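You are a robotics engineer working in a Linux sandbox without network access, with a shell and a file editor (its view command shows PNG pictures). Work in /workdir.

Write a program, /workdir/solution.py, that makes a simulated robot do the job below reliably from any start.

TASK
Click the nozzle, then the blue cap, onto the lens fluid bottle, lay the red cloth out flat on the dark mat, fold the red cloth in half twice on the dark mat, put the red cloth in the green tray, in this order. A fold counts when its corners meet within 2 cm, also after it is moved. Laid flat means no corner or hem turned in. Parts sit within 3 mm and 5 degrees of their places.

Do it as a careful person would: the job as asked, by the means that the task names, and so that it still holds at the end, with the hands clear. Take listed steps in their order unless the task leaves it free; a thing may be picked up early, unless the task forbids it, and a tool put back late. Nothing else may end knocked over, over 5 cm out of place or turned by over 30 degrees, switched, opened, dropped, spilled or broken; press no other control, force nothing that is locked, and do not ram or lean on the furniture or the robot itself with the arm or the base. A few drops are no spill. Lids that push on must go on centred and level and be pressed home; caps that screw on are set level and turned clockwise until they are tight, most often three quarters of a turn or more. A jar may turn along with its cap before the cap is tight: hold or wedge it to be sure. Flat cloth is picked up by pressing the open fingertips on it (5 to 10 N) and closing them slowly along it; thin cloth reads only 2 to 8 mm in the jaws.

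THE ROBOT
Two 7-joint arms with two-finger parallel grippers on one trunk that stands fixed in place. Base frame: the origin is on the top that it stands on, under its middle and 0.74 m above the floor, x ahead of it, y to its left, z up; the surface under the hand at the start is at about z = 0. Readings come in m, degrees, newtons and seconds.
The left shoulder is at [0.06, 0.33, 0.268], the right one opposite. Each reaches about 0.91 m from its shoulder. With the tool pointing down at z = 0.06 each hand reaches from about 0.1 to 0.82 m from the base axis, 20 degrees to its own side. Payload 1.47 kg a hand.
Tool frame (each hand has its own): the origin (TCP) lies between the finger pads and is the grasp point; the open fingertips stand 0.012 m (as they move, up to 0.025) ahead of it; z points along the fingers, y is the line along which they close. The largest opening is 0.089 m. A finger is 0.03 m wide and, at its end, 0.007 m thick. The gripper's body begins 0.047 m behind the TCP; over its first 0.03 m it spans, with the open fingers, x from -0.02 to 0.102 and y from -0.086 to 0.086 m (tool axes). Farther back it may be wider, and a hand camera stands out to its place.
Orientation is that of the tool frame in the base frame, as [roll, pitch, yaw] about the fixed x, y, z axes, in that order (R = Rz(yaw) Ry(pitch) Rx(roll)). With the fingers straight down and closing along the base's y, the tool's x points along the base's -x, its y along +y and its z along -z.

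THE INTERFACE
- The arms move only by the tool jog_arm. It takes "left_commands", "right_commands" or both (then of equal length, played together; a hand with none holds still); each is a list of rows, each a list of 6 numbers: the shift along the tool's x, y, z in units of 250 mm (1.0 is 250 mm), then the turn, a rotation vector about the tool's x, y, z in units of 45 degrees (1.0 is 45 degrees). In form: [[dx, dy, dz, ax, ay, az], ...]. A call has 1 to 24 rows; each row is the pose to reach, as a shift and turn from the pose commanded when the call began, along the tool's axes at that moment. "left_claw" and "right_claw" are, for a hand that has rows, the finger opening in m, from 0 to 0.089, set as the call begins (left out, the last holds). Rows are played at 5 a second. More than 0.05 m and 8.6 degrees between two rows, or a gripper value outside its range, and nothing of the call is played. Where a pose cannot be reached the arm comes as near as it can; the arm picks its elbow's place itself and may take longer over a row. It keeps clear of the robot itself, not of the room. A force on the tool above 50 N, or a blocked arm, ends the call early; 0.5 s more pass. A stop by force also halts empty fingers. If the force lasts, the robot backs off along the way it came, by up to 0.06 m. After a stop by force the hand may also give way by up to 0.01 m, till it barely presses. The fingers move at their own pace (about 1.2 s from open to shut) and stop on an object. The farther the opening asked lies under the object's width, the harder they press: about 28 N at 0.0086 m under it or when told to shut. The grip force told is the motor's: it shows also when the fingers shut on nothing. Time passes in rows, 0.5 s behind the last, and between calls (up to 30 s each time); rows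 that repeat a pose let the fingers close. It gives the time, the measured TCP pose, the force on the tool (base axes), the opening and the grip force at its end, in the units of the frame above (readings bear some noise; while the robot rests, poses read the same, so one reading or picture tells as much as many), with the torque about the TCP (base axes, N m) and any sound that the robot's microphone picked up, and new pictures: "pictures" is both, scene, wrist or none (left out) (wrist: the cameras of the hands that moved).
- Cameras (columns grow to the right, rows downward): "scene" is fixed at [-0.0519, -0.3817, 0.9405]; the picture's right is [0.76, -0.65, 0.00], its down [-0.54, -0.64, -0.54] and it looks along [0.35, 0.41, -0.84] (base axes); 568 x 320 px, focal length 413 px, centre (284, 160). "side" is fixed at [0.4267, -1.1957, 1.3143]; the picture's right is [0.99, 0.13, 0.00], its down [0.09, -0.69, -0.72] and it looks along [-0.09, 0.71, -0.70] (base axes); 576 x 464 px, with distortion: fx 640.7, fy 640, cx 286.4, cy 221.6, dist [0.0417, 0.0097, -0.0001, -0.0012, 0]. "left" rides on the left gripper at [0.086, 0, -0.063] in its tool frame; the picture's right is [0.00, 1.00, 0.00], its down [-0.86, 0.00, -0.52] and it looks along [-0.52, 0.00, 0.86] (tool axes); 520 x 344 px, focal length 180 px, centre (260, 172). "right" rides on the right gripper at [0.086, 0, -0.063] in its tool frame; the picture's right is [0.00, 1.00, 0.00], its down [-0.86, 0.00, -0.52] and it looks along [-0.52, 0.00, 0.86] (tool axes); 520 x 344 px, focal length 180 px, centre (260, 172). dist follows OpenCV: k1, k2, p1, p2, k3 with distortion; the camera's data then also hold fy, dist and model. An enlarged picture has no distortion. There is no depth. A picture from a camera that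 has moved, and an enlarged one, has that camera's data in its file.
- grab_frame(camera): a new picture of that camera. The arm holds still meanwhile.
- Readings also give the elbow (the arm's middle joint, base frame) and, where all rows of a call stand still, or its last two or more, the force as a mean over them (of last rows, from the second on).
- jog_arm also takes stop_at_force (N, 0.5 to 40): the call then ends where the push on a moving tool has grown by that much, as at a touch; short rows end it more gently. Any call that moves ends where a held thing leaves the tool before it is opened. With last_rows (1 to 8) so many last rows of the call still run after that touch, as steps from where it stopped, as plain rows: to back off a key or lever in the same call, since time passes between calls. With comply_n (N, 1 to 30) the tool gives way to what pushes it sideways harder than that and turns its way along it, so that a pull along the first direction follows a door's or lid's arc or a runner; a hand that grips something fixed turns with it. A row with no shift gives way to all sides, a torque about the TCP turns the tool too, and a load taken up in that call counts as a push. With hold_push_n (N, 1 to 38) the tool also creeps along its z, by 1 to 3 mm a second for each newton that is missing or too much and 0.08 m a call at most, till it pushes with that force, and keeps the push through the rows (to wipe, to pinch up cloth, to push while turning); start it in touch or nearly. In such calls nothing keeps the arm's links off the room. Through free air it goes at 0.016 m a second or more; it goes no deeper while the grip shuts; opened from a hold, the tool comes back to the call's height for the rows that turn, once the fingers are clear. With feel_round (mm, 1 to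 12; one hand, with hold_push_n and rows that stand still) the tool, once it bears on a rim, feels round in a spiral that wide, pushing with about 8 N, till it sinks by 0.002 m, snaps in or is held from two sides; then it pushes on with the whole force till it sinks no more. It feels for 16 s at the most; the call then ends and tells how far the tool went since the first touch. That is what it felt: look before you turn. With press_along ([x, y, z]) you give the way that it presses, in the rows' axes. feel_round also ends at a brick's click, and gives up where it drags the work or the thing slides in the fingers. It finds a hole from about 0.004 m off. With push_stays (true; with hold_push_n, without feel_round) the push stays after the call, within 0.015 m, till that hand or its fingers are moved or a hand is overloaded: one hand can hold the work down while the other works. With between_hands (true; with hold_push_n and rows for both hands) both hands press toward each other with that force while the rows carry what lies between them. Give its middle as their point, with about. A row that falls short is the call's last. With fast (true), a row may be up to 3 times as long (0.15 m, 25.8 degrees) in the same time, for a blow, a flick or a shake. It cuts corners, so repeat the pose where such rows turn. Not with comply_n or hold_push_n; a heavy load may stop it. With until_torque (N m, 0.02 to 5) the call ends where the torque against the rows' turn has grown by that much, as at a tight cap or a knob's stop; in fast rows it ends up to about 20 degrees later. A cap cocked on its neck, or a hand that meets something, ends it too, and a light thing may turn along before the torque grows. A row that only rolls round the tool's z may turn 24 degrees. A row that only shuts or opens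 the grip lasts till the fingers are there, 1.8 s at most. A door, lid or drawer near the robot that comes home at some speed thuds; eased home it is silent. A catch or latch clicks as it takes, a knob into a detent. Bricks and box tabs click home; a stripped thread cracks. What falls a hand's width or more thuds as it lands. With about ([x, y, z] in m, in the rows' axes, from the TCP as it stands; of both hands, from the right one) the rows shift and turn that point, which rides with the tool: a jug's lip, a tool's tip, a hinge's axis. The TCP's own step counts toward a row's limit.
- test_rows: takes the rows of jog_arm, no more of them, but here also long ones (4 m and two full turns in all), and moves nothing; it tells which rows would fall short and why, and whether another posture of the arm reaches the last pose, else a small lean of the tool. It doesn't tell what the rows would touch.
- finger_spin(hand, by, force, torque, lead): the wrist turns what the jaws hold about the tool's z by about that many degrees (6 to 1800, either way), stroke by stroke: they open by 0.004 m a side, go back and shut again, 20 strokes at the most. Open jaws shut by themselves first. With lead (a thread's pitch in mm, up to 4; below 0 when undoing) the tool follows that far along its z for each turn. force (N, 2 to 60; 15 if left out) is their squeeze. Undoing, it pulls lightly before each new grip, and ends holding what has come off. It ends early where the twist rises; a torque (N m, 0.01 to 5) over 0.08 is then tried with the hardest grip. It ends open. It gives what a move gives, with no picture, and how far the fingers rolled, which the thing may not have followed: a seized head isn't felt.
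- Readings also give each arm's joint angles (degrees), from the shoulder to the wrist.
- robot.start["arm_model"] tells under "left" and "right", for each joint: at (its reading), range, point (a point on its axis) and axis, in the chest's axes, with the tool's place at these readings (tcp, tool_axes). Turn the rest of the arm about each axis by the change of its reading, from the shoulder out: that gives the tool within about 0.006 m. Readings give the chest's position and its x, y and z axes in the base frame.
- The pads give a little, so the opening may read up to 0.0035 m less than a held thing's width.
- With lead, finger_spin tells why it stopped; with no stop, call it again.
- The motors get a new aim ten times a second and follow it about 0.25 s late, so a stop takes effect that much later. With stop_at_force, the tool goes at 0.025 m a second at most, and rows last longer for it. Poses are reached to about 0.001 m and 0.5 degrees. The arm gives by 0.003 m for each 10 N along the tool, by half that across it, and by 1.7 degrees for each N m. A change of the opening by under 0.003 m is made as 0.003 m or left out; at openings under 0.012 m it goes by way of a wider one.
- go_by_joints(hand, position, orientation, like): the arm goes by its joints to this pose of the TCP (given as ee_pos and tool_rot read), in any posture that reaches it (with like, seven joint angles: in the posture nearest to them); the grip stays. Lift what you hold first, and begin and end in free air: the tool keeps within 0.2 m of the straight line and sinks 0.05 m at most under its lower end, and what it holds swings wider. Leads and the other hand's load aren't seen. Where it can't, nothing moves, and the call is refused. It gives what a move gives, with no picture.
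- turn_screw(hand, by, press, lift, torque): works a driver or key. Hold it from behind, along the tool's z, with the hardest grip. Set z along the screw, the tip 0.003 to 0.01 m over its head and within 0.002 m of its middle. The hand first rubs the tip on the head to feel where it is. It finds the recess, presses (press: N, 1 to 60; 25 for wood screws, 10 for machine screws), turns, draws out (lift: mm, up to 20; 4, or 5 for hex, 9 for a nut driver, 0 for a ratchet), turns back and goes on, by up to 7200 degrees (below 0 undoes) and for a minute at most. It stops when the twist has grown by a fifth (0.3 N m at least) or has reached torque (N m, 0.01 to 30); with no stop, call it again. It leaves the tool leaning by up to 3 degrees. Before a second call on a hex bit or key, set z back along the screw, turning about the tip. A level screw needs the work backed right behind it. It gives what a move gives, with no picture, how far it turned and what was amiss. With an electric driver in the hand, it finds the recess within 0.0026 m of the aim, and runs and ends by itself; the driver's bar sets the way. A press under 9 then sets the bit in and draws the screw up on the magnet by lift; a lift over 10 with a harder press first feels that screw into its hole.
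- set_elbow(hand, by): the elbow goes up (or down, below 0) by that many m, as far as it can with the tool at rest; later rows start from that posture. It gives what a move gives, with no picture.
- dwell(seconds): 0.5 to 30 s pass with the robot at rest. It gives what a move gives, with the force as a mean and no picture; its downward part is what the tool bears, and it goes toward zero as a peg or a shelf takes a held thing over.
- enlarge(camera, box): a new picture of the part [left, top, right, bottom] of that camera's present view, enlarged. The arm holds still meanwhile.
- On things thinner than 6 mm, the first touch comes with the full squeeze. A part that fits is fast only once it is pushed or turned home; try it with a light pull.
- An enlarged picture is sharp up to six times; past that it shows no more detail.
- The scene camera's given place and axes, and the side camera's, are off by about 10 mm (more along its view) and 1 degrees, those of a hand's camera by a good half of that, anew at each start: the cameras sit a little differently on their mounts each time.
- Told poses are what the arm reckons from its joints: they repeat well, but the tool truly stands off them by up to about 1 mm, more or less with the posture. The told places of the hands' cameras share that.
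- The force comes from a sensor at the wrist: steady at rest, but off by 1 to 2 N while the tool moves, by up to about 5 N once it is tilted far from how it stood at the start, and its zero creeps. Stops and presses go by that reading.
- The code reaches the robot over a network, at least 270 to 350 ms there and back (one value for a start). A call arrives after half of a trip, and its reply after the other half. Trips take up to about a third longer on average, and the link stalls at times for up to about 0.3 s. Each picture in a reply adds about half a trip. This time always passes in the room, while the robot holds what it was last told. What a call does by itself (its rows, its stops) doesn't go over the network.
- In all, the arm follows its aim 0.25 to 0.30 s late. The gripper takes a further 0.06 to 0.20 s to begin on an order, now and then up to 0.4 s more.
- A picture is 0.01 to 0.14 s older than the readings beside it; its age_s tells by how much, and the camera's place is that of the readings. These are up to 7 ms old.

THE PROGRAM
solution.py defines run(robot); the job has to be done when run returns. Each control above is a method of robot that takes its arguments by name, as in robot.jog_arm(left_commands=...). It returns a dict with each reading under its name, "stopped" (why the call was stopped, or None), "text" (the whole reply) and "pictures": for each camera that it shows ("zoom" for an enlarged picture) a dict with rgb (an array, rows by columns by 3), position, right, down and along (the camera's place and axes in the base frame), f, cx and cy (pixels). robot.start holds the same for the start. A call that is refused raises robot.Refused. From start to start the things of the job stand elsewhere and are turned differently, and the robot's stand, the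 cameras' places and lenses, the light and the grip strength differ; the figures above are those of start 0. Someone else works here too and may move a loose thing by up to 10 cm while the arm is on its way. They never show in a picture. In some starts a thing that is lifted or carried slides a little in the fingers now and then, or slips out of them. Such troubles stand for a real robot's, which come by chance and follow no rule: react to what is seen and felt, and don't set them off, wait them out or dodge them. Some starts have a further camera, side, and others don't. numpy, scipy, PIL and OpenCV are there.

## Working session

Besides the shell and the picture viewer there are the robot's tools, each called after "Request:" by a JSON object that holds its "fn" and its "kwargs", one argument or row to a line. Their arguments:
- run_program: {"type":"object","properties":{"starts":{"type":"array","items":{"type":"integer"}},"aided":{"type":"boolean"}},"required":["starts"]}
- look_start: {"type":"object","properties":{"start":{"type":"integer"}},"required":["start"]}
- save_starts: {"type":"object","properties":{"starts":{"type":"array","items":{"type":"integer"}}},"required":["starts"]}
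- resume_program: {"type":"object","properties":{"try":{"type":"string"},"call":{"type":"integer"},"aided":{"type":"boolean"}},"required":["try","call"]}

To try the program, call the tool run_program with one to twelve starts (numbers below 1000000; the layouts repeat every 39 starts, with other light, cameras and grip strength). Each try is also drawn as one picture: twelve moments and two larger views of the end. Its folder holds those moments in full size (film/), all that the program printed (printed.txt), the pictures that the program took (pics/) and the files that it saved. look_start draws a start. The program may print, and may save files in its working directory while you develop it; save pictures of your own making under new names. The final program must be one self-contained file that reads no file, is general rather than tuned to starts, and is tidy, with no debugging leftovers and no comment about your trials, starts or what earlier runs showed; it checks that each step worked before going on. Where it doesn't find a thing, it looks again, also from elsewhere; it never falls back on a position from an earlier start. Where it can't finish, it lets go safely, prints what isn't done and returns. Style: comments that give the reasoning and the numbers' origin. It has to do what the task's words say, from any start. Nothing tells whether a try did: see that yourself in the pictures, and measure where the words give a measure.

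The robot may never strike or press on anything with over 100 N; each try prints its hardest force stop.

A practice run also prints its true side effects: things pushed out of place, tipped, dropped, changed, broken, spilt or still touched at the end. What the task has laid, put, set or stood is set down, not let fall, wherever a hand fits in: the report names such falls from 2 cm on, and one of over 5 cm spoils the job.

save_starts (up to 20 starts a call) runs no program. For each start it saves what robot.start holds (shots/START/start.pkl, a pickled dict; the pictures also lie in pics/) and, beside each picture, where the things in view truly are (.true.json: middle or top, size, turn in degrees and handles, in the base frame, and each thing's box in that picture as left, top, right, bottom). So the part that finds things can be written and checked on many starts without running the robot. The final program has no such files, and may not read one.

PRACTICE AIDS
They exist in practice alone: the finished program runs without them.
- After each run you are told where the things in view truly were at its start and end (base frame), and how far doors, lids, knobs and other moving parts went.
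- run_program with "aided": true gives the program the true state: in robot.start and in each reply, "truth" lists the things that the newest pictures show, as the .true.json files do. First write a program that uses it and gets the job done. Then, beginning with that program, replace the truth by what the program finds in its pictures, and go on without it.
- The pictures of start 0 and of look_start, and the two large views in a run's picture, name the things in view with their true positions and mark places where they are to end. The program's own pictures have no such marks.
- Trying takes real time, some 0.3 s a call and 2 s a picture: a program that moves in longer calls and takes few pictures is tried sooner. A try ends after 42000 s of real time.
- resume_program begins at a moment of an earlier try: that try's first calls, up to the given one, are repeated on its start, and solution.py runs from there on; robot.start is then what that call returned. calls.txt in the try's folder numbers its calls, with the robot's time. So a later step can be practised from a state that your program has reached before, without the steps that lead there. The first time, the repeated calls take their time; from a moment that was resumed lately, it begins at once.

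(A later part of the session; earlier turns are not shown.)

```bash
cd /workdir; sed -n 1,420p dev/fold.py
```

```text
class Place(collections.namedtuple("Place", "middle course face tilt floor lead")):
    """Where and how a packet is laid.

    The course is the azimuth from its middle toward its held corner; the face tells which of its halves
    lies below (1 or -1); the tilt is the hand's last; the lead is how much farther than need be it is drawn.
    """

    @property
    def front(self):
        """The way that the second fold faces."""
        return heading(self.course - 45 * self.face)

    @property
    def square(self):
        return Rectangle(self.middle, self.course + 45, (SIDE / 2, SIDE / 2))


class Folder(ClothWork):
    """Folds the flat cloth twice and takes it to the tray.

    Each fold pinches the middle line at both ends and lifts it: the halves then hang face to face,
    corner on corner, and are drawn down onto the mat together.
    """

    def __init__(self, bench):
        super().__init__(bench)
        self.loose = []     # where the cloth's own corners lie while it is folded
        self.lays = []      # the places where the packet has been laid down

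    @staticmethod
    def fold_path(grips, ridge, end, tilt):
        """Two-hand poses that lift a pinched ridge, turn it to an azimuth and lay it down at `end`.

        Where the layers bend out of the jaws, the upper one takes the shorter way and so sticks out
        behind. In the end the fingers are therefore tilted back, which lessens that bend.
        """
        way, turn, middle = heading(ridge - 90), wrap(ridge - bearing(grips)), midpoint(grips)
        hang = [swung(grips, middle + (end - way * 0.235 - middle) * t, 0.178, turn * t) for t in np.linspace(0, 1, 5)]
        # The cloth lies 6 mm thick at its bend, and fingers that have bitten deeper need room too.
        low = 0.006 + (FINGERTIP - grips["right"].z) * np.cos(np.radians(tilt))
        # The ridge's distance before its last place, and its height; the halves hang 0.148 m under it.
        steps = ((0.235, 0.165), (0.225, 0.132), (0.16, 0.112), (0.065, low + 0.026), (0.022, low + 0.002))
        lay = [swung(grips, end - way * before, height, turn, tilt * (before < 0.1)) for before, height in steps]
        # Going on a little with the jaws ajar, the rear finger brushes the ridge down.
        return hang, lay, {hand: pose.but(xy=pose.xy + way * 0.037, z=pose.z + 0.004) for hand, pose in lay[-1].items()}

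    def lay_fold(self, grips, ridge, end, tilt):
        bench, way = self.bench, heading(ridge - 90)
        hang, lay, brush = self.fold_path(grips, ridge, end, tilt)
        self.carry(hang + lay[:1], speed=0.1, turn=28, rest=3)
        offsets(self, "hung", way)  #DEV
        self.carry(lay[1:], speed=0.12, turn=30, rest=1)
        offsets(self, "laid", way)  #DEV
        bench.stay(HANDS, 2, claw=0.022)
        bench.move(by_hand([brush, carried(brush, midpoint(brush), 0.09)]), speed=0.08)
        bench.move(above(carried(hang[-1], midpoint(brush) - way * 0.04, CLEAR)))
        offsets(self, "released", way)  #DEV
        self.room.things["cloth"] = end - way * SIDE / 4
        return way

    def strip_places(self):
        """Ridge azimuths and places for the first fold that keep the strip on the mat and free, best first."""
        mat, places = self.room.mat, []
        # The strip is left aslant, so that for the second fold the hands stand side by side.
        for ridge in (105, 115, 125, 133):
            for middle in mat.middle + np.mgrid[-0.04:0.09:0.02, -0.09:0.08:0.02].reshape(2, -1).T:
                strip = Rectangle(middle, ridge, (SIDE, SIDE / 2))
                rim = np.linspace(strip.corners(), np.roll(strip.corners(), 1, axis=0), 6)
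                if mat.outside(rim).max() < -0.015 and self.room.tray.outside(rim).min() > 0.025 \
                        and strip.outside(self.room.things["bottle"]) > 0.06:
                    places.append((dist(middle, (0.41, 0.14)) + abs(ridge - 125) / 300, ridge, middle))
        return [(ridge, middle + heading(ridge - 90) * SIDE / 4) for _, ridge, middle in sorted(places, key=lambda p: p[0])]

    def corner_heights(self, shape):
        """How high the flat cloth's corners stand. Seen from aside, a raised corner moves against the lines of its hems."""
        picture = self.bench.look("left", shape.middle + (0, 0.25), 0.42, 0)
        other = find_cloth(self.bench.close_up("left", picture, at_height(shape.line, 0.002)), self.room.mat, shape.middle, 0.26)
        if other is None or dist(other.middle, shape.middle) > 0.01:
            raise Setback("the cloth is no longer where it was")
        parallax, heights = (shape.plan.camera - other.plan.camera)[:2] / 0.42, []
        for corner in shape.corners:
            out = unit(corner - shape.middle)
            before, after = ((view.line @ out).max() - (view.corners @ out).max() for view in (shape, other))
            heights.append((after - before) * (parallax @ out) / max((parallax @ out) ** 2, 0.05))
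        LOG("HEIGHTS", (1000 * np.array(heights)).round(1), "true", [round(1000 * min(shape.C, key=lambda q: dist(q[:2], c))[2]) for c in shape.corners], "at", [round(azimuth(c - shape.middle)) for c in shape.corners], "par", parallax)  #DEV
        return np.array(heights)

    def strip_grips(self, shape, heights):
        """For each way round that the cloth can be folded, the grips that the hands have room for; the best way first.

        The half behind the ridge ends up outside the packet, where a corner that curls up would dig into
        the mat or stand off. Inside, it is held flat.
        """
        options = []
        for side in range(4):
            start, end = shape.middle_line(side)
            across = unit(end - start)
            ends, turn = (end - across * 0.015, start + across * 0.015), abs(wrap(azimuth(across) - 115))
            grips = [{hand: astride(hand, xy, azimuth(across) + flip) for hand, xy, flip in zip(HANDS, ends, flips)}
                     for flips in ((0, 180), (180, 180), (0, 0), (180, 0))]
            # Up to 2 mm, a height may be an error of measurement.
            curl = max(*heights[(shape.corners - start) @ left_of(across) > 0], 0.002)
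            if turn < 130:
                options.append((curl + turn / 40000, [poses for poses in grips if self.grip_room(poses) > 0.002]))
        return [grips for _, grips in sorted(options, key=lambda option: option[0])]

    def plan_strip(self, shape):
        """Grips, ridge azimuth, place and tilt for the first fold."""
        ways, places = self.strip_grips(shape, self.corner_heights(shape)), self.strip_places()
        for tilt, grips, (ridge, end) in itertools.product((35, 20, 0), ways, places):
            for poses in grips:
                hang, lay, brush = self.fold_path(poses, ridge, end, tilt)
                if all(self.path_room([step]) > 0.001 for step in (brush, lay[0], lay[2], hang[0], hang[2])):
                    return poses, ridge, end, tilt
        raise Setback("the hands have no room for the first fold")

    def fold_once(self, shape):
        """Fold the flat cloth to a strip; returns the direction of its closed edge."""
        poses, ridge, end, tilt = self.plan_strip(shape)
        LOG("FOLD1", ridge, end, round(bearing(poses)), "tilt", tilt); sort_corners(self, shape, poses)  #DEV
        mark(self, [p.xy for p in poses.values()], "fold1")  #DEV
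        if not self.take_ridge(poses, 0.0, 7):
            raise Setback("the first fold could not be picked up")
        self.room.ridge = float(np.clip(min(map(self.bench.opening, HANDS)), 0.0018, 0.0024))
        self.carry([carried(poses, midpoint(poses), 0.10)], speed=0.1, rest=1)
        return self.lay_fold(carried(poses, midpoint(poses), FINGERTIP, wider=0.003), ridge, end, tilt)

    def take_ridge(self, poses, least, push):
        """Pinch until each of these hands holds a ridge that is at least so thick.

        From 6 mm on, a piece of cloth is wedged flat across the jaws. The hands try again on the very
        spot, where the cloth has a crease by then; a new look would only add another beside it.
        """
        bench = self.bench
        self.hover(poses)
        for _ in range(4):
            self.set_on(poses, RIDGE)
            bench.stay(poses, 3, hold_push_n=push)
            self.draw_in(poses, push)
            if len(self.shut(poses)) < len(poses):
                push = min(push + 4, 15)
            elif all(least < bench.opening(hand) < 0.006 for hand in poses):
                return True
            self.let_out(poses, opening=RIDGE + 0.004)
        self.withdraw(poses)
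        return False

    def packet_path(self, grip, place):
        """Poses that lift the cloth by its middle, take it to a place and lay it down there, that point ahead."""
        (hand,), way, middle = grip, heading(place.course), midpoint(upright(grip))
        turn, end = wrap(place.course + 90 * place.face - bearing(grip)), place.middle + way * 0.088
        # The ridge slopes as it rises, until the corners hang nearly straight under the fingers. Every
        # third time it slopes less, so that a new try doesn't repeat the last one.
        slope = 30 if len(self.lays) % 3 == 2 else 40
        start = end - way * (0.28 + place.lead)
        hang = [swung(grip, middle, height, slope=slope * share) for height, share in ((0.026, 0.45), (0.045, 0.9))] \
            + [swung(grip, middle + (start - middle) * t, 0.222, turn * t, slope=slope) for t in (0, 0.5, 1)]
        # The distance before the last place, the height (the corners hang 0.19 m under the fingers), and
        # how far the hand has come round to lay the ridge level.
        steps = ((0.268 + place.lead, 0.185, 0), (0.198 + place.lead, 0.16, 0), (0.068 + place.lead / 2, 0.055, 0.5), (0, 0.014, 1))
        lay = [swung(grip, end - way * before, place.floor + height, turn - 45 * place.face * share,
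                     place.tilt * place.face * share, slope * (1 - share)) for before, height, share in steps]
        brush = lay[-1][hand].but(xy=lay[-1][hand].xy + place.front * 0.022, z=lay[-1][hand].z + 0.002)
        return [[{hand: self.room.off_wall(hand, step[hand])} for step in part] for part in (hang, lay, [{hand: brush}])]

    def places_on_mat(self):
        """Places for the packet on the mat, best first: near the tray and heading for it."""
        mat, tray, options = self.room.mat, self.room.tray, []
        for course, tilt in itertools.product(range(-45, 1, 15), (35, 20)):
            for middle in mat.middle + np.mgrid[-0.06:0.13:0.03, -0.12:0.1:0.03].reshape(2, -1).T:
                place = Place(middle, course, 1, tilt, 0.0, 0.0)
                if self.is_free(place, 0.05):
                    options.append((abs(wrap(azimuth(tray.middle - middle) - course)) + 100 * dist(middle, tray.middle) - tilt, place))
        return [place for _, place in sorted(options, key=lambda option: option[0])]

    def places_past_rim(self):
        """Places on the mat to which the packet's tail is drawn over the tray's rim, best first.

        The layers cling to each other more than to the mat, so on the bare mat the lowest keeps any slack
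        that it has got on touching down. The rim combs that out.
        """
        tray, options = self.room.tray, []
        for course, aside, tilt in itertools.product(range(90, 160, 5), (-0.03, 0, 0.03, 0.06), (35, 20)):
            line = tray.middle + heading(course + 90) * aside + np.outer(np.arange(0, 0.42, 0.01), heading(course))
            rim = line[tray.outside(line) < 0][-1]
            places = (Place(middle, course, -1, tilt, 0.0, max(dist(middle, rim) - 0.15, 0)) for middle in line[20:])
            for place in itertools.islice((place for place in places if self.is_free(place, 0.03)), 1):
                options.append((abs(wrap(course - tray.yaw, 45)) + 200 * (place.lead + abs(aside)) - tilt, place))
        return [place for _, place in sorted(options, key=lambda option: option[0])]

    def is_free(self, place, from_tray):
        corners = place.square.corners()
        return self.room.mat.outside(corners).max() < -0.015 and self.room.tray.outside(corners).min() > from_tray \
            and place.square.outside(self.room.things["bottle"]) > 0.04

    def places_in_tray(self):
        """Places for the packet in the tray, best first: square with it, a little back to leave the fingers room."""
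        tray, options = self.room.tray, []
        for course, tilt in itertools.product(range(-90, 1, 5), (35, 20, 5)):
            middle = tray.middle - heading(course) * 0.004 - heading(course - 45) * 0.012
            options.append((abs(wrap(course + 45 - tray.yaw, 90)) - tilt / 2, Place(middle, course, 1, tilt, 0.004, 0.0)))
        return [place for _, place in sorted(options, key=lambda option: option[0])]

    def plan_packet(self, grips, places):
        """The first of these places that one of these grips has room for, and that grip; else the pair with most room."""
        options = []
        for (rank, place), grip in itertools.product(enumerate(places), grips):
            hang, lay, brush = self.packet_path(grip, place)
            # The hanging cloth reaches 0.11 m to either side of the fingers; it must pass the bottle and the arm's post.
            run = place.middle - np.outer(np.linspace(0.2 + place.lead, 0.06, 8), heading(place.course))
            room = min(np.linalg.norm(run - self.room.things["bottle"], axis=1).min() - 0.125, arm_radius("left", run[0]) - 0.21)
            if room > -0.02:
                room = min(room, self.grip_room(grip), *(self.room.margin({**self.bench.parking, **step}) for step in hang + lay + brush))
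            options.append((room - 0.004 * rank / len(places), room, grip, place))
            # The balls that stand for the hand are some millimetres too large, which the narrow tray has to make use of.
            if room > (-0.003 if place.floor else 0.002):
                break
        _, room, grip, place = max(options, key=lambda option: option[0])
        LOG("PACKET room %.3f" % room, place, "yaw", [round(p.yaw) for p in grip.values()], "tray %.0f" % wrap(place.course + 45 - self.room.tray.yaw, 90))  #DEV
        if room < -0.008:
            raise Setback("the hand has no room to lay the packet down")
        return grip, place

    def lay_packet(self, grip, place):
        """Hang the cloth from the hand that holds its middle and lay it down."""
        bench = self.bench
        hang, lay, (brush,) = self.packet_path(grip, place)
        self.carry(hang, speed=0.1, turn=25, rest=3)
        lag(self, grip, "hung", place.course + 90 * place.face)  #DEV
        self.carry(lay, speed=0.12, turn=30, rest=1)
        bench.stay(grip, 2, claw=0.022)
        bench.move(by_hand([brush, carried(brush, midpoint(brush), 0.09)]), speed=0.08)
        bench.move(above(carried(upright(brush), place.middle, CLEAR)))
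        lag(self, grip, "free", place.course + 90 * place.face)  #DEV
        self.room.things["cloth"] = place.middle
        self.lays.append(place)

    def fold_again(self, shape, closed):
        """Fold the strip to a packet, unless the grip is poor.

        Only the middle of the strip's closed edge is held, which is the middle of the whole cloth. All four
        corners are equally far from it, so they hang together, and both layers sag alike.
        """
        hem, edge = shape.middle_line(self.closed_side(shape, closed))
        across = unit(edge - hem)
        grip, place = self.plan_packet([{"left": astride("left", edge - across * 0.012, azimuth(across))}], self.next_places())
        mark(self, [p.xy for p in grip.values()], "fold2"); sort_corners(self, shape, grip)  #DEV
        # A ridge of both layers reads 2.8 mm or more; with a light push they slide together.
        if self.take_ridge(grip, 0.0026, 5):
            self.lay_packet(grip, place)

    def next_places(self):
        """Places on the mat. The two ways to lay the packet take turns, and so do the faces on which it lies."""
        return ([] if len(self.lays) % 2 else self.places_past_rim()) + self.places_on_mat()

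    def move_packet(self, shape, hand, places):
        """Take the packet up by the corner at which it was held and lay it down anew."""
        last = self.lays[-1]
        corner = max(shape.corners, key=lambda corner: corner @ heading(last.course))
        front = unit(np.diff(shape.lane(self.closed_side(shape, last.front), 0.5), axis=0)[0])
        start = corner - left_of(front) * last.face * 0.017 - front * 0.05
        xy = start + front * (shape.span(start, start + front)[1] - 0.017)
        grips = [{hand: self.room.off_wall(hand, astride(hand, xy, azimuth(front) + turn))} for turn in (90, -90)]
        mark(self, [xy], "move")  #DEV
        # The outer finger, 30 mm wide, stands up to 47 mm from the grip. On the tray's rim it would push the tray away.
        finger = xy + front * 0.047 + np.outer((-0.015, 0.015), left_of(front))
        if self.room.tray.outside(xy) < 0 < self.room.tray.outside(finger).max() + 0.004:
            return
        try:
            grip, place = self.plan_packet(grips, places)
            if self.scoop(hand, tipped(grip[hand], -front * 10, 0), front):
                self.lay_packet(grip, place)
        except Setback as setback:
            print("Trying again:", setback)

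    def scoop(self, hand, shut, front):
        """Take all layers at a closed edge. One finger stands off the cloth and scoops the edge up against the other."""
        bench, opening = self.bench, 0.03
        pose = shut.but(xy=shut.xy + front * (opening - 0.0055) / 2)
        self.hover({hand: pose})
        self.set_on({hand: pose}, opening, 0.018)
        bench.stay([hand], 2, hold_push_n=4)
        for share in (0.5, 1.0):
            bench.move({hand: pose.toward(shut, share).but(z=bench.aim[hand].z)},
                       rest=1, hold_push_n=4, claw=opening - share * (opening - 0.0055))
        held = self.shut([hand])
        if not held:
            self.withdraw([hand])
        return bool(held)

    def view_strip(self, closed):
        shape = self.view(tag="strip")
        self.loose = list(np.roll(shape.corners, -self.closed_side(shape, closed), axis=0)[2:])
        return shape

    def view_packet(self):
        shape = self.view(tag="packet")
        self.loose = [min(shape.corners, key=lambda corner: corner @ heading(self.lays[-1].course))]
        return shape

    def fold_twice(self, shape):
        """Fold the flat cloth to a packet; returns its shape."""
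        self.loose, self.lays = [], []
        closed = self.fold_once(shape)
        for count in range(3):
            shape = self.view_strip(closed)
            result(self, shape, "strip" if count == 0 else "again")  #DEV
            if not shape.is_strip():
                raise Setback("the first fold is askew")
            try:
                self.fold_again(shape, closed)
            except Setback as setback:
                print("Trying again:", setback)
            if self.lays:
                return self.settle()
        raise Setback("the strip could not be picked up")

    def settle(self):
        """Hang the packet and lay it on the mat anew until its corners meet; returns its shape.

        The layers settle a little each time. At first much less than 2 cm is asked for, to be sure.
        """
        for count in itertools.count():
            shape = self.view_packet()
            result(self, shape, "packet")  #DEV
            if shape.is_packet(0.0013 * count) and self.room.mat.outside(shape.line).max() < 0:
                return shape
            # A packet that has fanned out isn't folded through the cloth's middle.
            if count == 5 or not shape.is_packet(0.02):
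                raise Setback("the second fold is askew")
            self.move_packet(shape, "left", self.next_places())

    @staticmethod
    def closed_side(shape, front):
        return max(range(4), key=lambda side: unit(np.diff(shape.lane(side, 0.5), axis=0)[0]) @ front)

    def stow(self, shape):
        """Put the packet in the tray. If it has slipped on the way, it is laid anew."""
        for count in range(5):
            self.bench.find_tray()
            self.move_packet(shape, "right", self.places_in_tray())
            shape = self.view_packet()
            result(self, shape, "tray")  #DEV
            if self.room.tray.outside(shape.line).max() < 0.005 and shape.is_packet(min(0.004 + 0.003 * count, 0.01)):
                return
            if not shape.is_packet(0.02):
                break
        raise Setback("the packet has slipped on its way to the tray")
```

```bash
cd /workdir; cat dev/main.py dev/clothsee.py dev/hooks.py; cat build.sh; cat dev/r41.py
```

```text
def cloth_into_tray(bench, done):
    """Lay the cloth flat, fold it and stow it. A fold that comes out askew is opened and made anew."""
    flattener, folder = Flattener(bench), Folder(bench)
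    for _ in range(10):
        del done[2:]
        shape = flattener.lay_flat(folder.loose)
        done.append(STEPS[2])
        result(folder, shape, "flat")  #DEV
        try:
            shape = folder.fold_twice(shape)
            shape = trials(folder, shape)  #DEV
            done.append(STEPS[3])
            folder.stow(shape)
            return done.append(STEPS[4])
        except Setback as setback:
            print("Trying again:", setback)
    raise Failed("the cloth's corners would not meet")


def clear_hands(bench):
    """Set down whatever a hand still holds, and take both hands up and aside."""
    for hand in HANDS:
        try:
            if 0.0006 < bench.opening(hand) < 0.03:
                bench.touch(hand, bench.aim[hand])
                bench.stay([hand], 2, claw=0.045)
            bench.rise([hand], max(CLEAR, bench.aim[hand].z))
        except bench.robot.Refused as refusal:
            print(f"The {hand} hand can't rise: {refusal}")
    for hand in HANDS:
        bench.park(hand)


STEPS = ("click the nozzle onto the bottle", "click the blue cap on", "lay the cloth out flat",
         "fold the cloth twice", "put the cloth in the tray")


def run(robot):
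    robot = Spy(robot)  #DEV
    bench, done = Bench(robot), []
    try:
        bench.survey()
        assembler = Assembler(bench)
        for part, step in zip((NOZZLE, CAP), STEPS):
            if skip_assembly(bench): done.append(step); continue  #DEV
            assembler.fit(part)
            check(assembler, "DONE")  #DEV
            done.append(step)
        # The search for the cloth begins on the right hand's side of the table.
        bench.room.things["cloth"] = bench.room.mat.middle + (-0.1, -0.45)
        cloth_into_tray(bench, done)
    except (Failed, robot.Refused) as problem:
        print(f"Stopped: {problem}. Not done: {'; '.join(STEPS[len(done):])}.")
    except Exception: LOG("EXC", traceback.format_exc()); print("BUG")  #DEV
    clear_hands(bench)
    finish(bench)  #DEV

SIDE = 0.29     # the cloth is a square of this side as it lies,
TAUT = 0.296    # and of this with its ripples pulled out
DIAGONAL = SIDE * np.sqrt(2)


class Tip:
    """A point where the cloth's outline turns outward sharply."""

    def __init__(self, shape, index):
        line, count = shape.line, len(shape.line)
        self.index = index
        fits = []
        for way in (1, -1):
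            arm = line[(index + way * np.arange(3, 15)) % count]
            middle = arm.mean(axis=0)
            axis = np.linalg.svd(arm - middle)[2][0]
            fits.append((middle, axis * np.sign(axis @ (arm[-1] - arm[0]))))
        (p, a), (q, b) = fits
        self.arms = (a, b)
        self.angle = float(np.degrees(np.arccos(np.clip(a @ b, -1, 1))))
        self.inward = unit(a + b + 0.01 * left_of(a - b))
        self.xy = line[index]
        apex = p + a * np.linalg.lstsq(np.c_[a, -b], q - p, rcond=None)[0][0]
        if dist(apex, self.xy) < 0.005:
            self.xy = apex
        # The odds of a true corner lying flat fall with the sheen and with the angle's distance from
        # a right one (a logistic fit on tips whose kind was known).
        odds = np.exp(-2.7 - min(abs(self.angle - 88), 40) / 19) / (self.sheen(shape) + 0.005)
        self.chance = odds / (1 + odds)
        self.square = 72 < self.angle < 108 and self.chance > 0.3
        self.turned_in = 0.0    # how much of each hem is folded away, if this is a dog-eared corner

    def sheen(self, shape):
        """How pale the rim is near the tip: a fold shines where it turns down, a hem doesn't."""
        near = (self.index + np.arange(-14, 15)) % len(shape.line)
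        inward = np.array([unit(left_of(shape.line[(k + 2) % len(shape.line)] - shape.line[k - 2])) for k in near])
        # Cuts across the outline, from 4 mm outside to 10 mm inside.
        rgb = shape.plan.sample(shape.line[near, None] + np.linspace(-0.004, 0.01, 15)[:, None] * inward[:, None]) + 1
        pale = rgb[..., 1:].mean(axis=-1)
        rim = pale[:, 3:10].max(axis=1) - np.maximum(pale[:, 0], pale[:, -3:].mean(axis=1))
        body = (pale / rgb[..., 0])[:, 7:]
        return np.maximum(rim, 0).mean() / np.median(rgb[:, -4:, 0]) + np.clip(body - np.percentile(body, 20), 0, 1).mean()


class Shape:
    """The cloth as one picture shows it from above."""

    def __init__(self, plan, mask):
        self.plan, self.mask = plan, mask
        self.area = mask.sum() * plan.step ** 2
        self.middle = plan.place(np.argwhere(mask).mean(axis=0)[::-1])
        raw = ndimage.gaussian_filter1d(plan.place(outline(mask)), 1.2, axis=0, mode="wrap")
        if cv2.contourArea(raw.astype(np.float32), oriented=True) < 0:
            raw = raw[::-1]
        raw = np.vstack([raw, raw[:1]])
        run = np.r_[0, np.cumsum(np.linalg.norm(np.diff(raw, axis=0), axis=1))]
        # The outline runs counterclockwise with a point every 2 mm.
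        self.line = np.stack([np.interp(np.arange(0, run[-1], 0.002), run, raw[:, k]) for k in (0, 1)], axis=1)
        ahead, behind = np.roll(self.line, -7, axis=0) - self.line, self.line - np.roll(self.line, 7, axis=0)
        turn = np.degrees(np.arctan2(behind[:, 0] * ahead[:, 1] - behind[:, 1] * ahead[:, 0],
                                     np.sum(behind * ahead, axis=1)))
        peaks = (turn > 35) & (turn == ndimage.maximum_filter1d(turn, 15, mode="wrap"))
        self.tips = [Tip(self, index) for index in np.flatnonzero(peaks)]
        self.whole = not (cv2.dilate(mask.astype(np.uint8), disc(4)) & ~plan.seen).any()
        self.corners = self.fit_corners()
        self.sides = np.linalg.norm(np.roll(self.corners, -1, axis=0) - self.corners, axis=1)
        self.missing = np.array([-self.depth(corner) for corner in self.corners])
        # A dog-ear cuts 10 mm or more off its corner and blunts it to about 128 degrees; wavy hems alone stay under 116.
        self.angles = np.array([self.corner_angle(corner) for corner in self.corners])
        self.ears = (self.angles > 116) & (self.missing > 0.008)
        self.outermost = self.line[np.argmax(self.line @ (self.corners - self.middle).T, axis=0)]
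        self.diagonals = np.linalg.norm(self.outermost[:2] - self.outermost[2:], axis=1)
        self.hems = np.linalg.norm(np.roll(self.outermost, -1, axis=0) - self.outermost, axis=1)
        self.box = np.sort(Rectangle.around(self.line).size)
        # Whether the cloth lies folded: here only if it is, roughly, a strip.
        self.layered = 0.11 < self.box[0] < 0.19 and 0.25 < self.box[1] < 0.33 and self.area > 0.8 * self.box.prod()

    def fit_corners(self):
        """Counterclockwise corners of the four straight lines that follow the outline best."""
        box = Rectangle.around(self.line).corners()
        corners = box
        for _ in range(2):
            along = np.roll(corners, -1, axis=0) - corners
            length = np.maximum(np.linalg.norm(along, axis=1), 1e-6)
            offset = self.line[:, None] - corners
            share = np.sum(offset * along, axis=2) / length ** 2
            away = np.abs(offset[..., 0] * along[:, 1] - offset[..., 1] * along[:, 0]) / length
            fits = []
            for side in range(4):
                points = self.line[(away.argmin(axis=1) == side) & (np.abs(share[:, side] - 0.5) < 0.4)]
                if len(points) < 10:
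                    return box
                fits.append(cv2.fitLine((points * 1000).astype(np.float32), cv2.DIST_HUBER, 1.0, 0.01, 0.01)[:, 0])
            corners = np.array([(a[2:] + a[:2] * np.linalg.lstsq(np.c_[a[:2], -b[:2]], b[2:] - a[2:], rcond=None)[0][0])
                                for a, b in zip(np.roll(fits, 1, axis=0), fits)], float) / 1000
            if np.abs(corners - box).max() > 0.05:
                return box
        return corners

    def corner_angle(self, corner):
        """The sharpest angle that the outline makes near a corner, over 24 mm to either side."""
        ahead, behind = np.roll(self.line, -12, axis=0) - self.line, np.roll(self.line, 12, axis=0) - self.line
        angles = np.degrees(np.arctan2(ahead[:, 0] * behind[:, 1] - ahead[:, 1] * behind[:, 0], np.sum(ahead * behind, axis=1)))
        away = np.linalg.norm(self.line - corner, axis=1)
        return float(np.min(angles[away < away.min() + 0.03] % 360))

    def corner_tip(self, k):
        """A corner of the open cloth as a tip; one that is turned in is put where it should be."""
        tip = Tip(self, np.argmin(np.linalg.norm(self.line - self.corners[k], axis=1)))
        tip.k = "c%d" % k  #DEV
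        if not tip.square or self.ears[k]:
            tip.angle, tip.square, tip.chance = 90.0, True, min(tip.chance, 0.3)
            tip.arms = tuple(unit(self.corners[(k + step) % 4] - self.corners[k]) for step in (1, -1))
        if self.ears[k]:
            tip.xy, tip.turned_in = self.corners[k], min(self.missing[k] * np.sqrt(2), 0.045)
        return tip

    def is_strip(self):
        """Whether the cloth is folded once, neatly. Corners 2 cm apart make the strip 1 cm wider or longer."""
        return 0.143 < self.box[0] < 0.1575 and 0.282 < self.box[1] < 0.3105

    def is_packet(self, slack):
        """Whether the cloth is folded twice, neatly.

        A layer that is off sticks out and leaves a corner of the box around the packet bare: by about
        11 mm when the cloth's corners are 2 cm apart.
        """
        bare = -min(map(self.depth, Rectangle.around(self.line).corners()))
        return 0.1455 - slack < self.box[0] and self.box[1] < 0.158 + slack and bare < 0.0075 + slack

    def follow(self, tip, way):
        """Indices of the outline's points from a tip on, counterclockwise (way 1) or clockwise (-1)."""
        return (tip.index + way * np.arange(150)) % len(self.line)

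    def straight_run(self, tip, way):
        """How far from a tip the outline stays within 8 mm of a straight line."""
        points = self.line[self.follow(tip, way)] - tip.xy
        bent = (k for k in range(10, 150) if np.abs(points[:k] @ left_of(unit(points[k]))).max() > 0.008)
        return float(np.linalg.norm(points[next(bent, -1)]))

    def lane(self, side, share):
        """The ends of a line right across the cloth, from the opposite side to a place along this one."""
        a, b, c, d = np.roll(self.corners, -side, axis=0)
        return d + (c - d) * share, a + (b - a) * share

    def side_middle(self, side):
        """The middle of a side's own length. What the side falls short by lies in its ripples."""
        a, b = np.roll(self.outermost, -side, axis=0)[:2]
        way = unit(b - a)
        ripples = [self.roughness(end + left_of(way) * 0.012 + unit(other - end) * 0.012, (a + b) / 2 + left_of(way) * 0.012) ** 2
                   for end, other in ((a, b), (b, a))]
        return (a + b) / 2 + way * max(TAUT - dist(a, b), 0) / 2 * (ripples[1] - ripples[0]) / (sum(ripples) + 1e-6)

    def middle_line(self, side):
        """The ends of the line that halves the cloth, from the opposite side to this one."""
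        start, end = self.side_middle(side + 2), self.side_middle(side)
        return [start + unit(end - start) * run for run in self.span(start, end)]

    def span(self, start, end):
        """How far from `start` toward `end` the cloth begins and ends, in a band 4 mm wide."""
        way, offsets = unit(end - start), self.line - start
        runs = (offsets @ way)[np.abs(offsets @ left_of(way)) < 0.002]
        return (runs.min(), runs.max()) if len(runs) else (0.0, 0.0)

    def roughness(self, start, end):
        """How much the cloth's shading varies along a line; ridges and loose hems raise it."""
        light = np.log(self.plan.sample(np.linspace(start, end, 30)[None])[0, :, 0] + 5)
        return float(np.abs(np.diff(ndimage.gaussian_filter1d(light, 1))).sum())

    def depth(self, xy):
        """How far inside the outline a point lies (below 0: outside)."""
        return cv2.pointPolygonTest((self.line * 1000).astype(np.float32), tuple(np.asarray(xy) * 1000.0), True) / 1000


def find_cloth(picture, mat, around, reach, step=0.001, z=0.002):
    """The largest red patch near a place, or None. Other clothes lie left of the mat and don't count."""
    plan = Plan(picture, np.asarray(around) - reach, np.asarray(around) + reach, step, z)
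    rgb = cv2.GaussianBlur(plan.rgb, (0, 0), 0.7)
    red = redness(rgb) * plan.seen
    patches = blobs(cv2.morphologyEx((red > 0.2).astype(np.uint8), cv2.MORPH_OPEN, disc(2)))
    core = next((patch for patch in itertools.islice(patches, 3)
                 if np.all(plan.place(np.argwhere(patch).mean(axis=0)[::-1]) < mat.middle + 0.28)), None)
    if core is None or core.sum() * step ** 2 < 0.004:
        return None
    mask = red > 0.5 * np.median(red[core])
    # Where the cloth slopes away from the camera it shines pale pink, while the table is yellowish.
    r, g, b = np.moveaxis(rgb, -1, 0)
    pink = (r - g - np.abs(g - b) > 0.06 * r) & (g > 1.2 * np.median(g[core])) & plan.seen
    mask |= pink & (ndimage.distance_transform_edt(~mask) * step < 0.008)
    mask = cv2.morphologyEx(mask.astype(np.uint8), cv2.MORPH_CLOSE, disc(2))
    return Shape(plan, ndimage.binary_fill_holes(next(m for m in blobs(mask) if (m & core).any())))
# dev hooks (work with and without truth)
class Var:
    def __init__(s): s.rng=np.random.default_rng(0); s.now={}; s.k={}
    def pick(s,name,opts):
        v=opts[int(s.rng.integers(len(opts)))]; s.now[name]=v; LOG('PICK',name,v); return v
    def turn(s,name,opts):
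        k=s.k[name]=s.k.get(name,s.seed)+1; s.now[name]=opts[k%len(opts)]; LOG('PICK',name,s.now[name]); OUT.append('<%s>'%'ABCDEFGH'[k%len(opts)]); return s.now[name]
V=Var(); DATA=[]; COUNT=[0]; OUT=[]; ORDER=[None,0,None]; PEEK=[0]; LASTFLAT=[0]
def spread_of(C): return max(dist(a,b) for a in C for b in C)
def aided(b): return 'red cloth' in b.robot.truth
def skip_assembly(b):
    V.seed=SEEDS.get(variant(b.robot),variant(b.robot)); V.rng=np.random.default_rng(variant(b.robot)); LOG('VARIANT',variant(b.robot))
    if ASSEMBLE or not aided(b): return False
    b.room.things['bottle']=np.array(b.robot.truth['lens fluid bottle']['centre'][:2]); return True
def again(b): return aided(b) and b.reading['time']<AGAIN_UNTIL
def finish(b): pickle.dump(DATA,open('data.pkl','wb')); print(*OUT,'t%.0f'%b.reading['time'])
def result(w,sh,tag):
    if tag=='flat': OUT.append('| flat%d'%(COUNT[0]-LASTFLAT[0])); LOG('STAGE flat'); return
    LASTFLAT[0]=COUNT[0]; ok=sh.is_strip() if tag in('strip','again') else sh.is_packet(0); sp=-1
    if aided(w.bench): D=sorted(dist(sh.C[i],sh.C[j]) for i in range(4) for j in range(i)); sp=1000*(D[1] if tag in('strip','again') else D[-1])
    LOG('STAGE',tag,'spread %.0f'%sp,ok,'box',(sh.box*1000).round(1),'miss %.1f'%(1000*sh.missing.max())); OUT.append('%s%.0f%s'%(tag[0].upper(),sp,'' if ok else '!'))
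def label(w,sh,pic,hand,tag):
    b=w.bench; COUNT[0]+=1; t=b.robot.truth.get('red cloth') or dict(own_corners=np.zeros((4,3)),lies_open=0,top_z=0); C=np.array(t['own_corners'])
    for tip in sh.tips:
        d=np.linalg.norm(C[:,:2]-tip.xy,axis=1); tip.k=int(np.argmin(d)) if d.min()<0.011 else None
    LOG('LOOK',COUNT[0],tag,'call',b.robot.n,'t',b.reading['time'],'area %.3f'%(sh.area/SIDE**2),'open',t['lies_open'],'top',t['top_z'],'sides',(sh.sides*1000).round(),'miss',(sh.missing*1000).round(),'d',[round(dist(C[i],C[j])*1000) for i,j in ((0,1),(1,2),(2,3),(3,0),(0,2),(1,3))],[(tp.k,round(tp.angle)) for tp in sh.tips],'hems',(sh.hems*1000).round())
    DATA.append(dict(tag=tag,n=COUNT[0],pic=pic.data,mount=b.mounts[hand],truth=t,mid=sh.middle))
    im=np.ascontiguousarray(np.clip(sh.plan.rgb,0,255).astype(np.uint8)[::-1,:,::-1]); w=V; w.im=im; w.plan=sh.plan; w.name=f'v_{COUNT[0]:02d}{tag}.jpg'; sh.C=C
    for q in C: x,y=sh.plan.cell(q[:2]).astype(int); cv2.circle(im,(x,len(im)-1-y),3,(0,255,255),-1)
    cv2.putText(im,'%.2f'%(t['lies_open'] or sh.area/.296**2),(420,40),0,1.1,(255,255,255),2); cv2.imwrite(w.name,im)
    if tag=='flat' and b.reading['time']>UNTIL: raise Failed('time')
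def mark(w,pts,note=''):
    w=V
    for p in pts: x,y=w.plan.cell(p).astype(int); cv2.circle(w.im,(x,len(w.im)-1-y),8,(255,255,0),2)
    cv2.putText(w.im,note,(10,505),0,1.1,(255,255,255),2); cv2.imwrite(w.name,w.im)
def sort_corners(w,sh,poses):
    if not aided(w.bench): return
    u=heading(bearing(poses)); e=-left_of(u); C=sh.C[:,:2]-midpoint(poses)
    if len(poses)==2: ORDER[0]=ORDER[2]=sorted(range(4),key=lambda k:(C[k]@u<0,C[k]@e<0)); ORDER[1]=1   # frontL backL frontR backR
    else: bottom=(ORDER[2][0],ORDER[2][2]); ORDER[0]=sorted(range(4),key=lambda k:(C[k]@e<0,(k not in bottom)==(C[k]@e>0))); ORDER[1]=2
    LOG('OFF before',ORDER[1],'e',(C[ORDER[0]]@e*1000).round().astype(int).tolist(),'u',(C[ORDER[0]]@u*1000).round().astype(int).tolist())
def offsets(w,tag,way):
    b=w.bench
    if not aided(b): return
    b.note(b.robot.grab_frame(camera='scene')); t=b.robot.truth['red cloth']; C=np.array(t['own_corners'])[ORDER[0]]; P=C[:,:2]-(b.aim['right'].xy if tag[0]=='c' else midpoint(b.aim))
    sp=spread_of(C) if ORDER[1]==2 else max(dist(C[0],C[1]),dist(C[2],C[3]))
    LOG('OFF',tag,ORDER[1],'e',(P@way*1000).round().astype(int).tolist(),'u',(P@left_of(way)*1000).round().astype(int).tolist(),'z',(C[:,2]*1000).round().astype(int).tolist(),'top',t['top_z'],'spread',round(sp*1000))
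def peek(w,tag,hand='right'):
    b=w.bench
    if not aided(b): return
    pic=b.picture(hand); pose=b.measured(hand)
    box=pose.p+np.array(list(itertools.product((0.015,),(-0.055,0.055),(-0.012,0.075))))@pose.R.T
    z=b.close_up(hand,pic,box,0); PEEK[0]+=1; cv2.imwrite(f'p_{PEEK[0]:03d}_{tag}.jpg',z.rgb[:,:,::-1])
    DATA.append(dict(tag='peek_'+tag,n=PEEK[0],pic=z.data,mount=b.mounts[hand],truth=b.robot.truth['red cloth'],pose=(pose.p,pose.R)))
SEEDS={}; ASSEMBLE=False; AGAIN_UNTIL=0; UNTIL=1e9

LAYS={'A':((0.235,0.165,0),(0.225,0.135,0),(0.16,0.115,0),(0.065,0.03,1),(0.022,0.003,1)),
      'B':((0.235,0.165,1),(0.225,0.13,1),(0.16,0.11,1),(0.065,0.03,1),(0.022,0.003,1)),
      'C':((0.235,0.165,1.6),(0.225,0.125,1.6),(0.16,0.105,1.6),(0.065,0.03,1.35),(0.022,0.003,1)),
      'D':((0.26,0.165,1),(0.25,0.128,1),(0.15,0.118,1),(0.065,0.03,1),(0.022,0.003,1)),
      'E':((0.235,0.165,0),(0.225,0.135,0),(0.16,0.12,0),(0.145,0.11,1.6),(0.065,0.03,1.35),(0.022,0.003,1))}
TRIALS=''; V.now['lay']='B'
def lay_variant(th):
    L=LAYS['A' if th<0.01 else V.now['lay']]; return [(a,h+th*(k>=len(L)-2),t) for k,(a,h,t) in enumerate(L)]
def trial_lays(fo,poses,ridge,end,th,tilt,hang0):
    b=fo.bench
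    if not (TRIALS and aided(b) and ORDER[1]==2): return hang0
    way=heading(ridge-90); keep=V.now['lay']; fo.carry(hang0,speed=0.1,turn=25,rest=2); k=V.seed%len(TRIALS)
    for name in TRIALS[k:]+TRIALS[:k]:
        V.now['lay']=name; hang,lay,brush=fo.fold_path(poses,ridge,end,th,tilt); room=fo.path_room(lay)
        if room<0 or not b.can_go(by_hand(lay)): LOG('LAY',name,'no room %.3f'%room); continue
        fo.carry(lay[:1],speed=0.1,turn=25,rest=3); offsets(fo,'h'+name,way); fo.carry(lay[1:],speed=0.12,turn=30,rest=1); offsets(fo,'l'+name,way)
        fo.carry([carried(hang[-1],end-way*0.05,0.11),carried(hang[-1],end-way*0.08,0.20),hang[-1]],speed=0.12,turn=30,rest=2)
    V.now['lay']=keep; return hang0[-1:]
def probe_data(fo,shape,depths):
    b=fo.bench
    for corner in fo.loose:
        d=unit(corner-shape.middle); k=int(np.argmin(np.linalg.norm(shape.corners-corner,axis=1)))
        e,u=unit(shape.corners[k]-shape.corners[k-1]),unit(shape.corners[k]-shape.corners[(k+1)%4]); d=unit(e+u)
        near=shape.line[np.linalg.norm(shape.line-corner,axis=1)<0.06]; tip=np.linalg.solve(np.array([e,u]),[(near@e).max(),(near@u).max()])
        C=sorted(shape.C,key=lambda q:dist(q[:2],tip))[:4//len(fo.loose)]
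        opts=[]
        for hand,flip in itertools.product(HANDS,(90,-90)):
            P=[by_fingertips(hand,tip-d*(c/1414-0.007),azimuth(d)+flip) for c in depths]
            opts.append((min(min(fo.grip_room({hand:p}) for p in P),0.01)-10*strain({hand:P[0]}),hand,P))
        room,hand,P=max(opts,key=lambda o:o[0])
        if room<-0.003: LOG('PROBE no room'); continue
        fo.hover({hand:P[0]}); b.move({hand:P[0].but(z=0.045)},claw=0.0,rest=3); out=[]
        for c,p in zip(depths,P):
            b.move({hand:p.but(z=0.04)},speed=0.08,rest=1); b.touch(hand,p); r=[c]
            for F in (0,3,8):
                b.stay([hand],4,**(dict(hold_push_n=F) if F else {})); r+=[float(round(b.measured(hand).z*1000,1)),float(round(b.force(hand)[2],1))]
            out.append(tuple(r)); b.shift([hand],up=0.016,speed=0.08)
        LOG('PROBE',hand,'lean',P[0].lean.round(),'in',[(round(1000*(tip-q[:2])@e),round(1000*(tip-q[:2])@u)) for q in C],'z',out); fo.withdraw([hand])
def redo(b): return False
def corners(b): b.note(b.robot.grab_frame(camera='scene')); return np.array(b.robot.truth['red cloth']['own_corners'])[ORDER[0]]
RELAYS=2; FORCE=False
def lag(fo,grip,tag,line):
    b=fo.bench; hand,=grip
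    if not aided(b): return
    C=corners(b); D=(C-C.mean(axis=0))*1000; f=lambda v:' '.join('%3.0f'%x for x in v); u=D[:,:2]@heading(line); tip=b.aim[hand].p+FINGERTIP*b.aim[hand].R[:,2]; o=1000*(C.mean(axis=0)-tip)
    LOG('ST %-6s way %s | u %s | z %s | OI %3.0f FB %3.0f %3.0f | ptp %2.0f spread %2.0f | at %3.0f %3.0f w %.0f'%(tag,f(D[:,:2]@heading(line-90)),f(u),f(D[:,2]),u[0]+u[3],u[1]-u[2],u[0]-u[3],np.ptp(u),1000*spread_of(C),o[:2]@heading(line),o[2],b.opening(hand)*1e4))
def trials(fo,shape): return shape
#!/bin/sh
# ./build.sh rNN  -> dev build;  ./build.sh clean -> final build
cd /workdir; f=""; for p in motion vision space clothsee things bench assemble cloth flatten fold main; do f="$f dev/$p.py"; done
if [ "$1" = clean ]; then cat $f | grep -v '#DEV' | sed -e 's/view(tag=[^)]*)/view()/' -e 's/def view(self, tag="")/def view(self)/' > solution.py; python3 tools/names.py solution.py all
else for p in devtools aid3 hooks "$@"; do f="$f dev/$p.py"; done; cat $f > solution.py; python3 tools/names.py solution.py; fi
python3 -m py_compile solution.py
UNTIL=640
```

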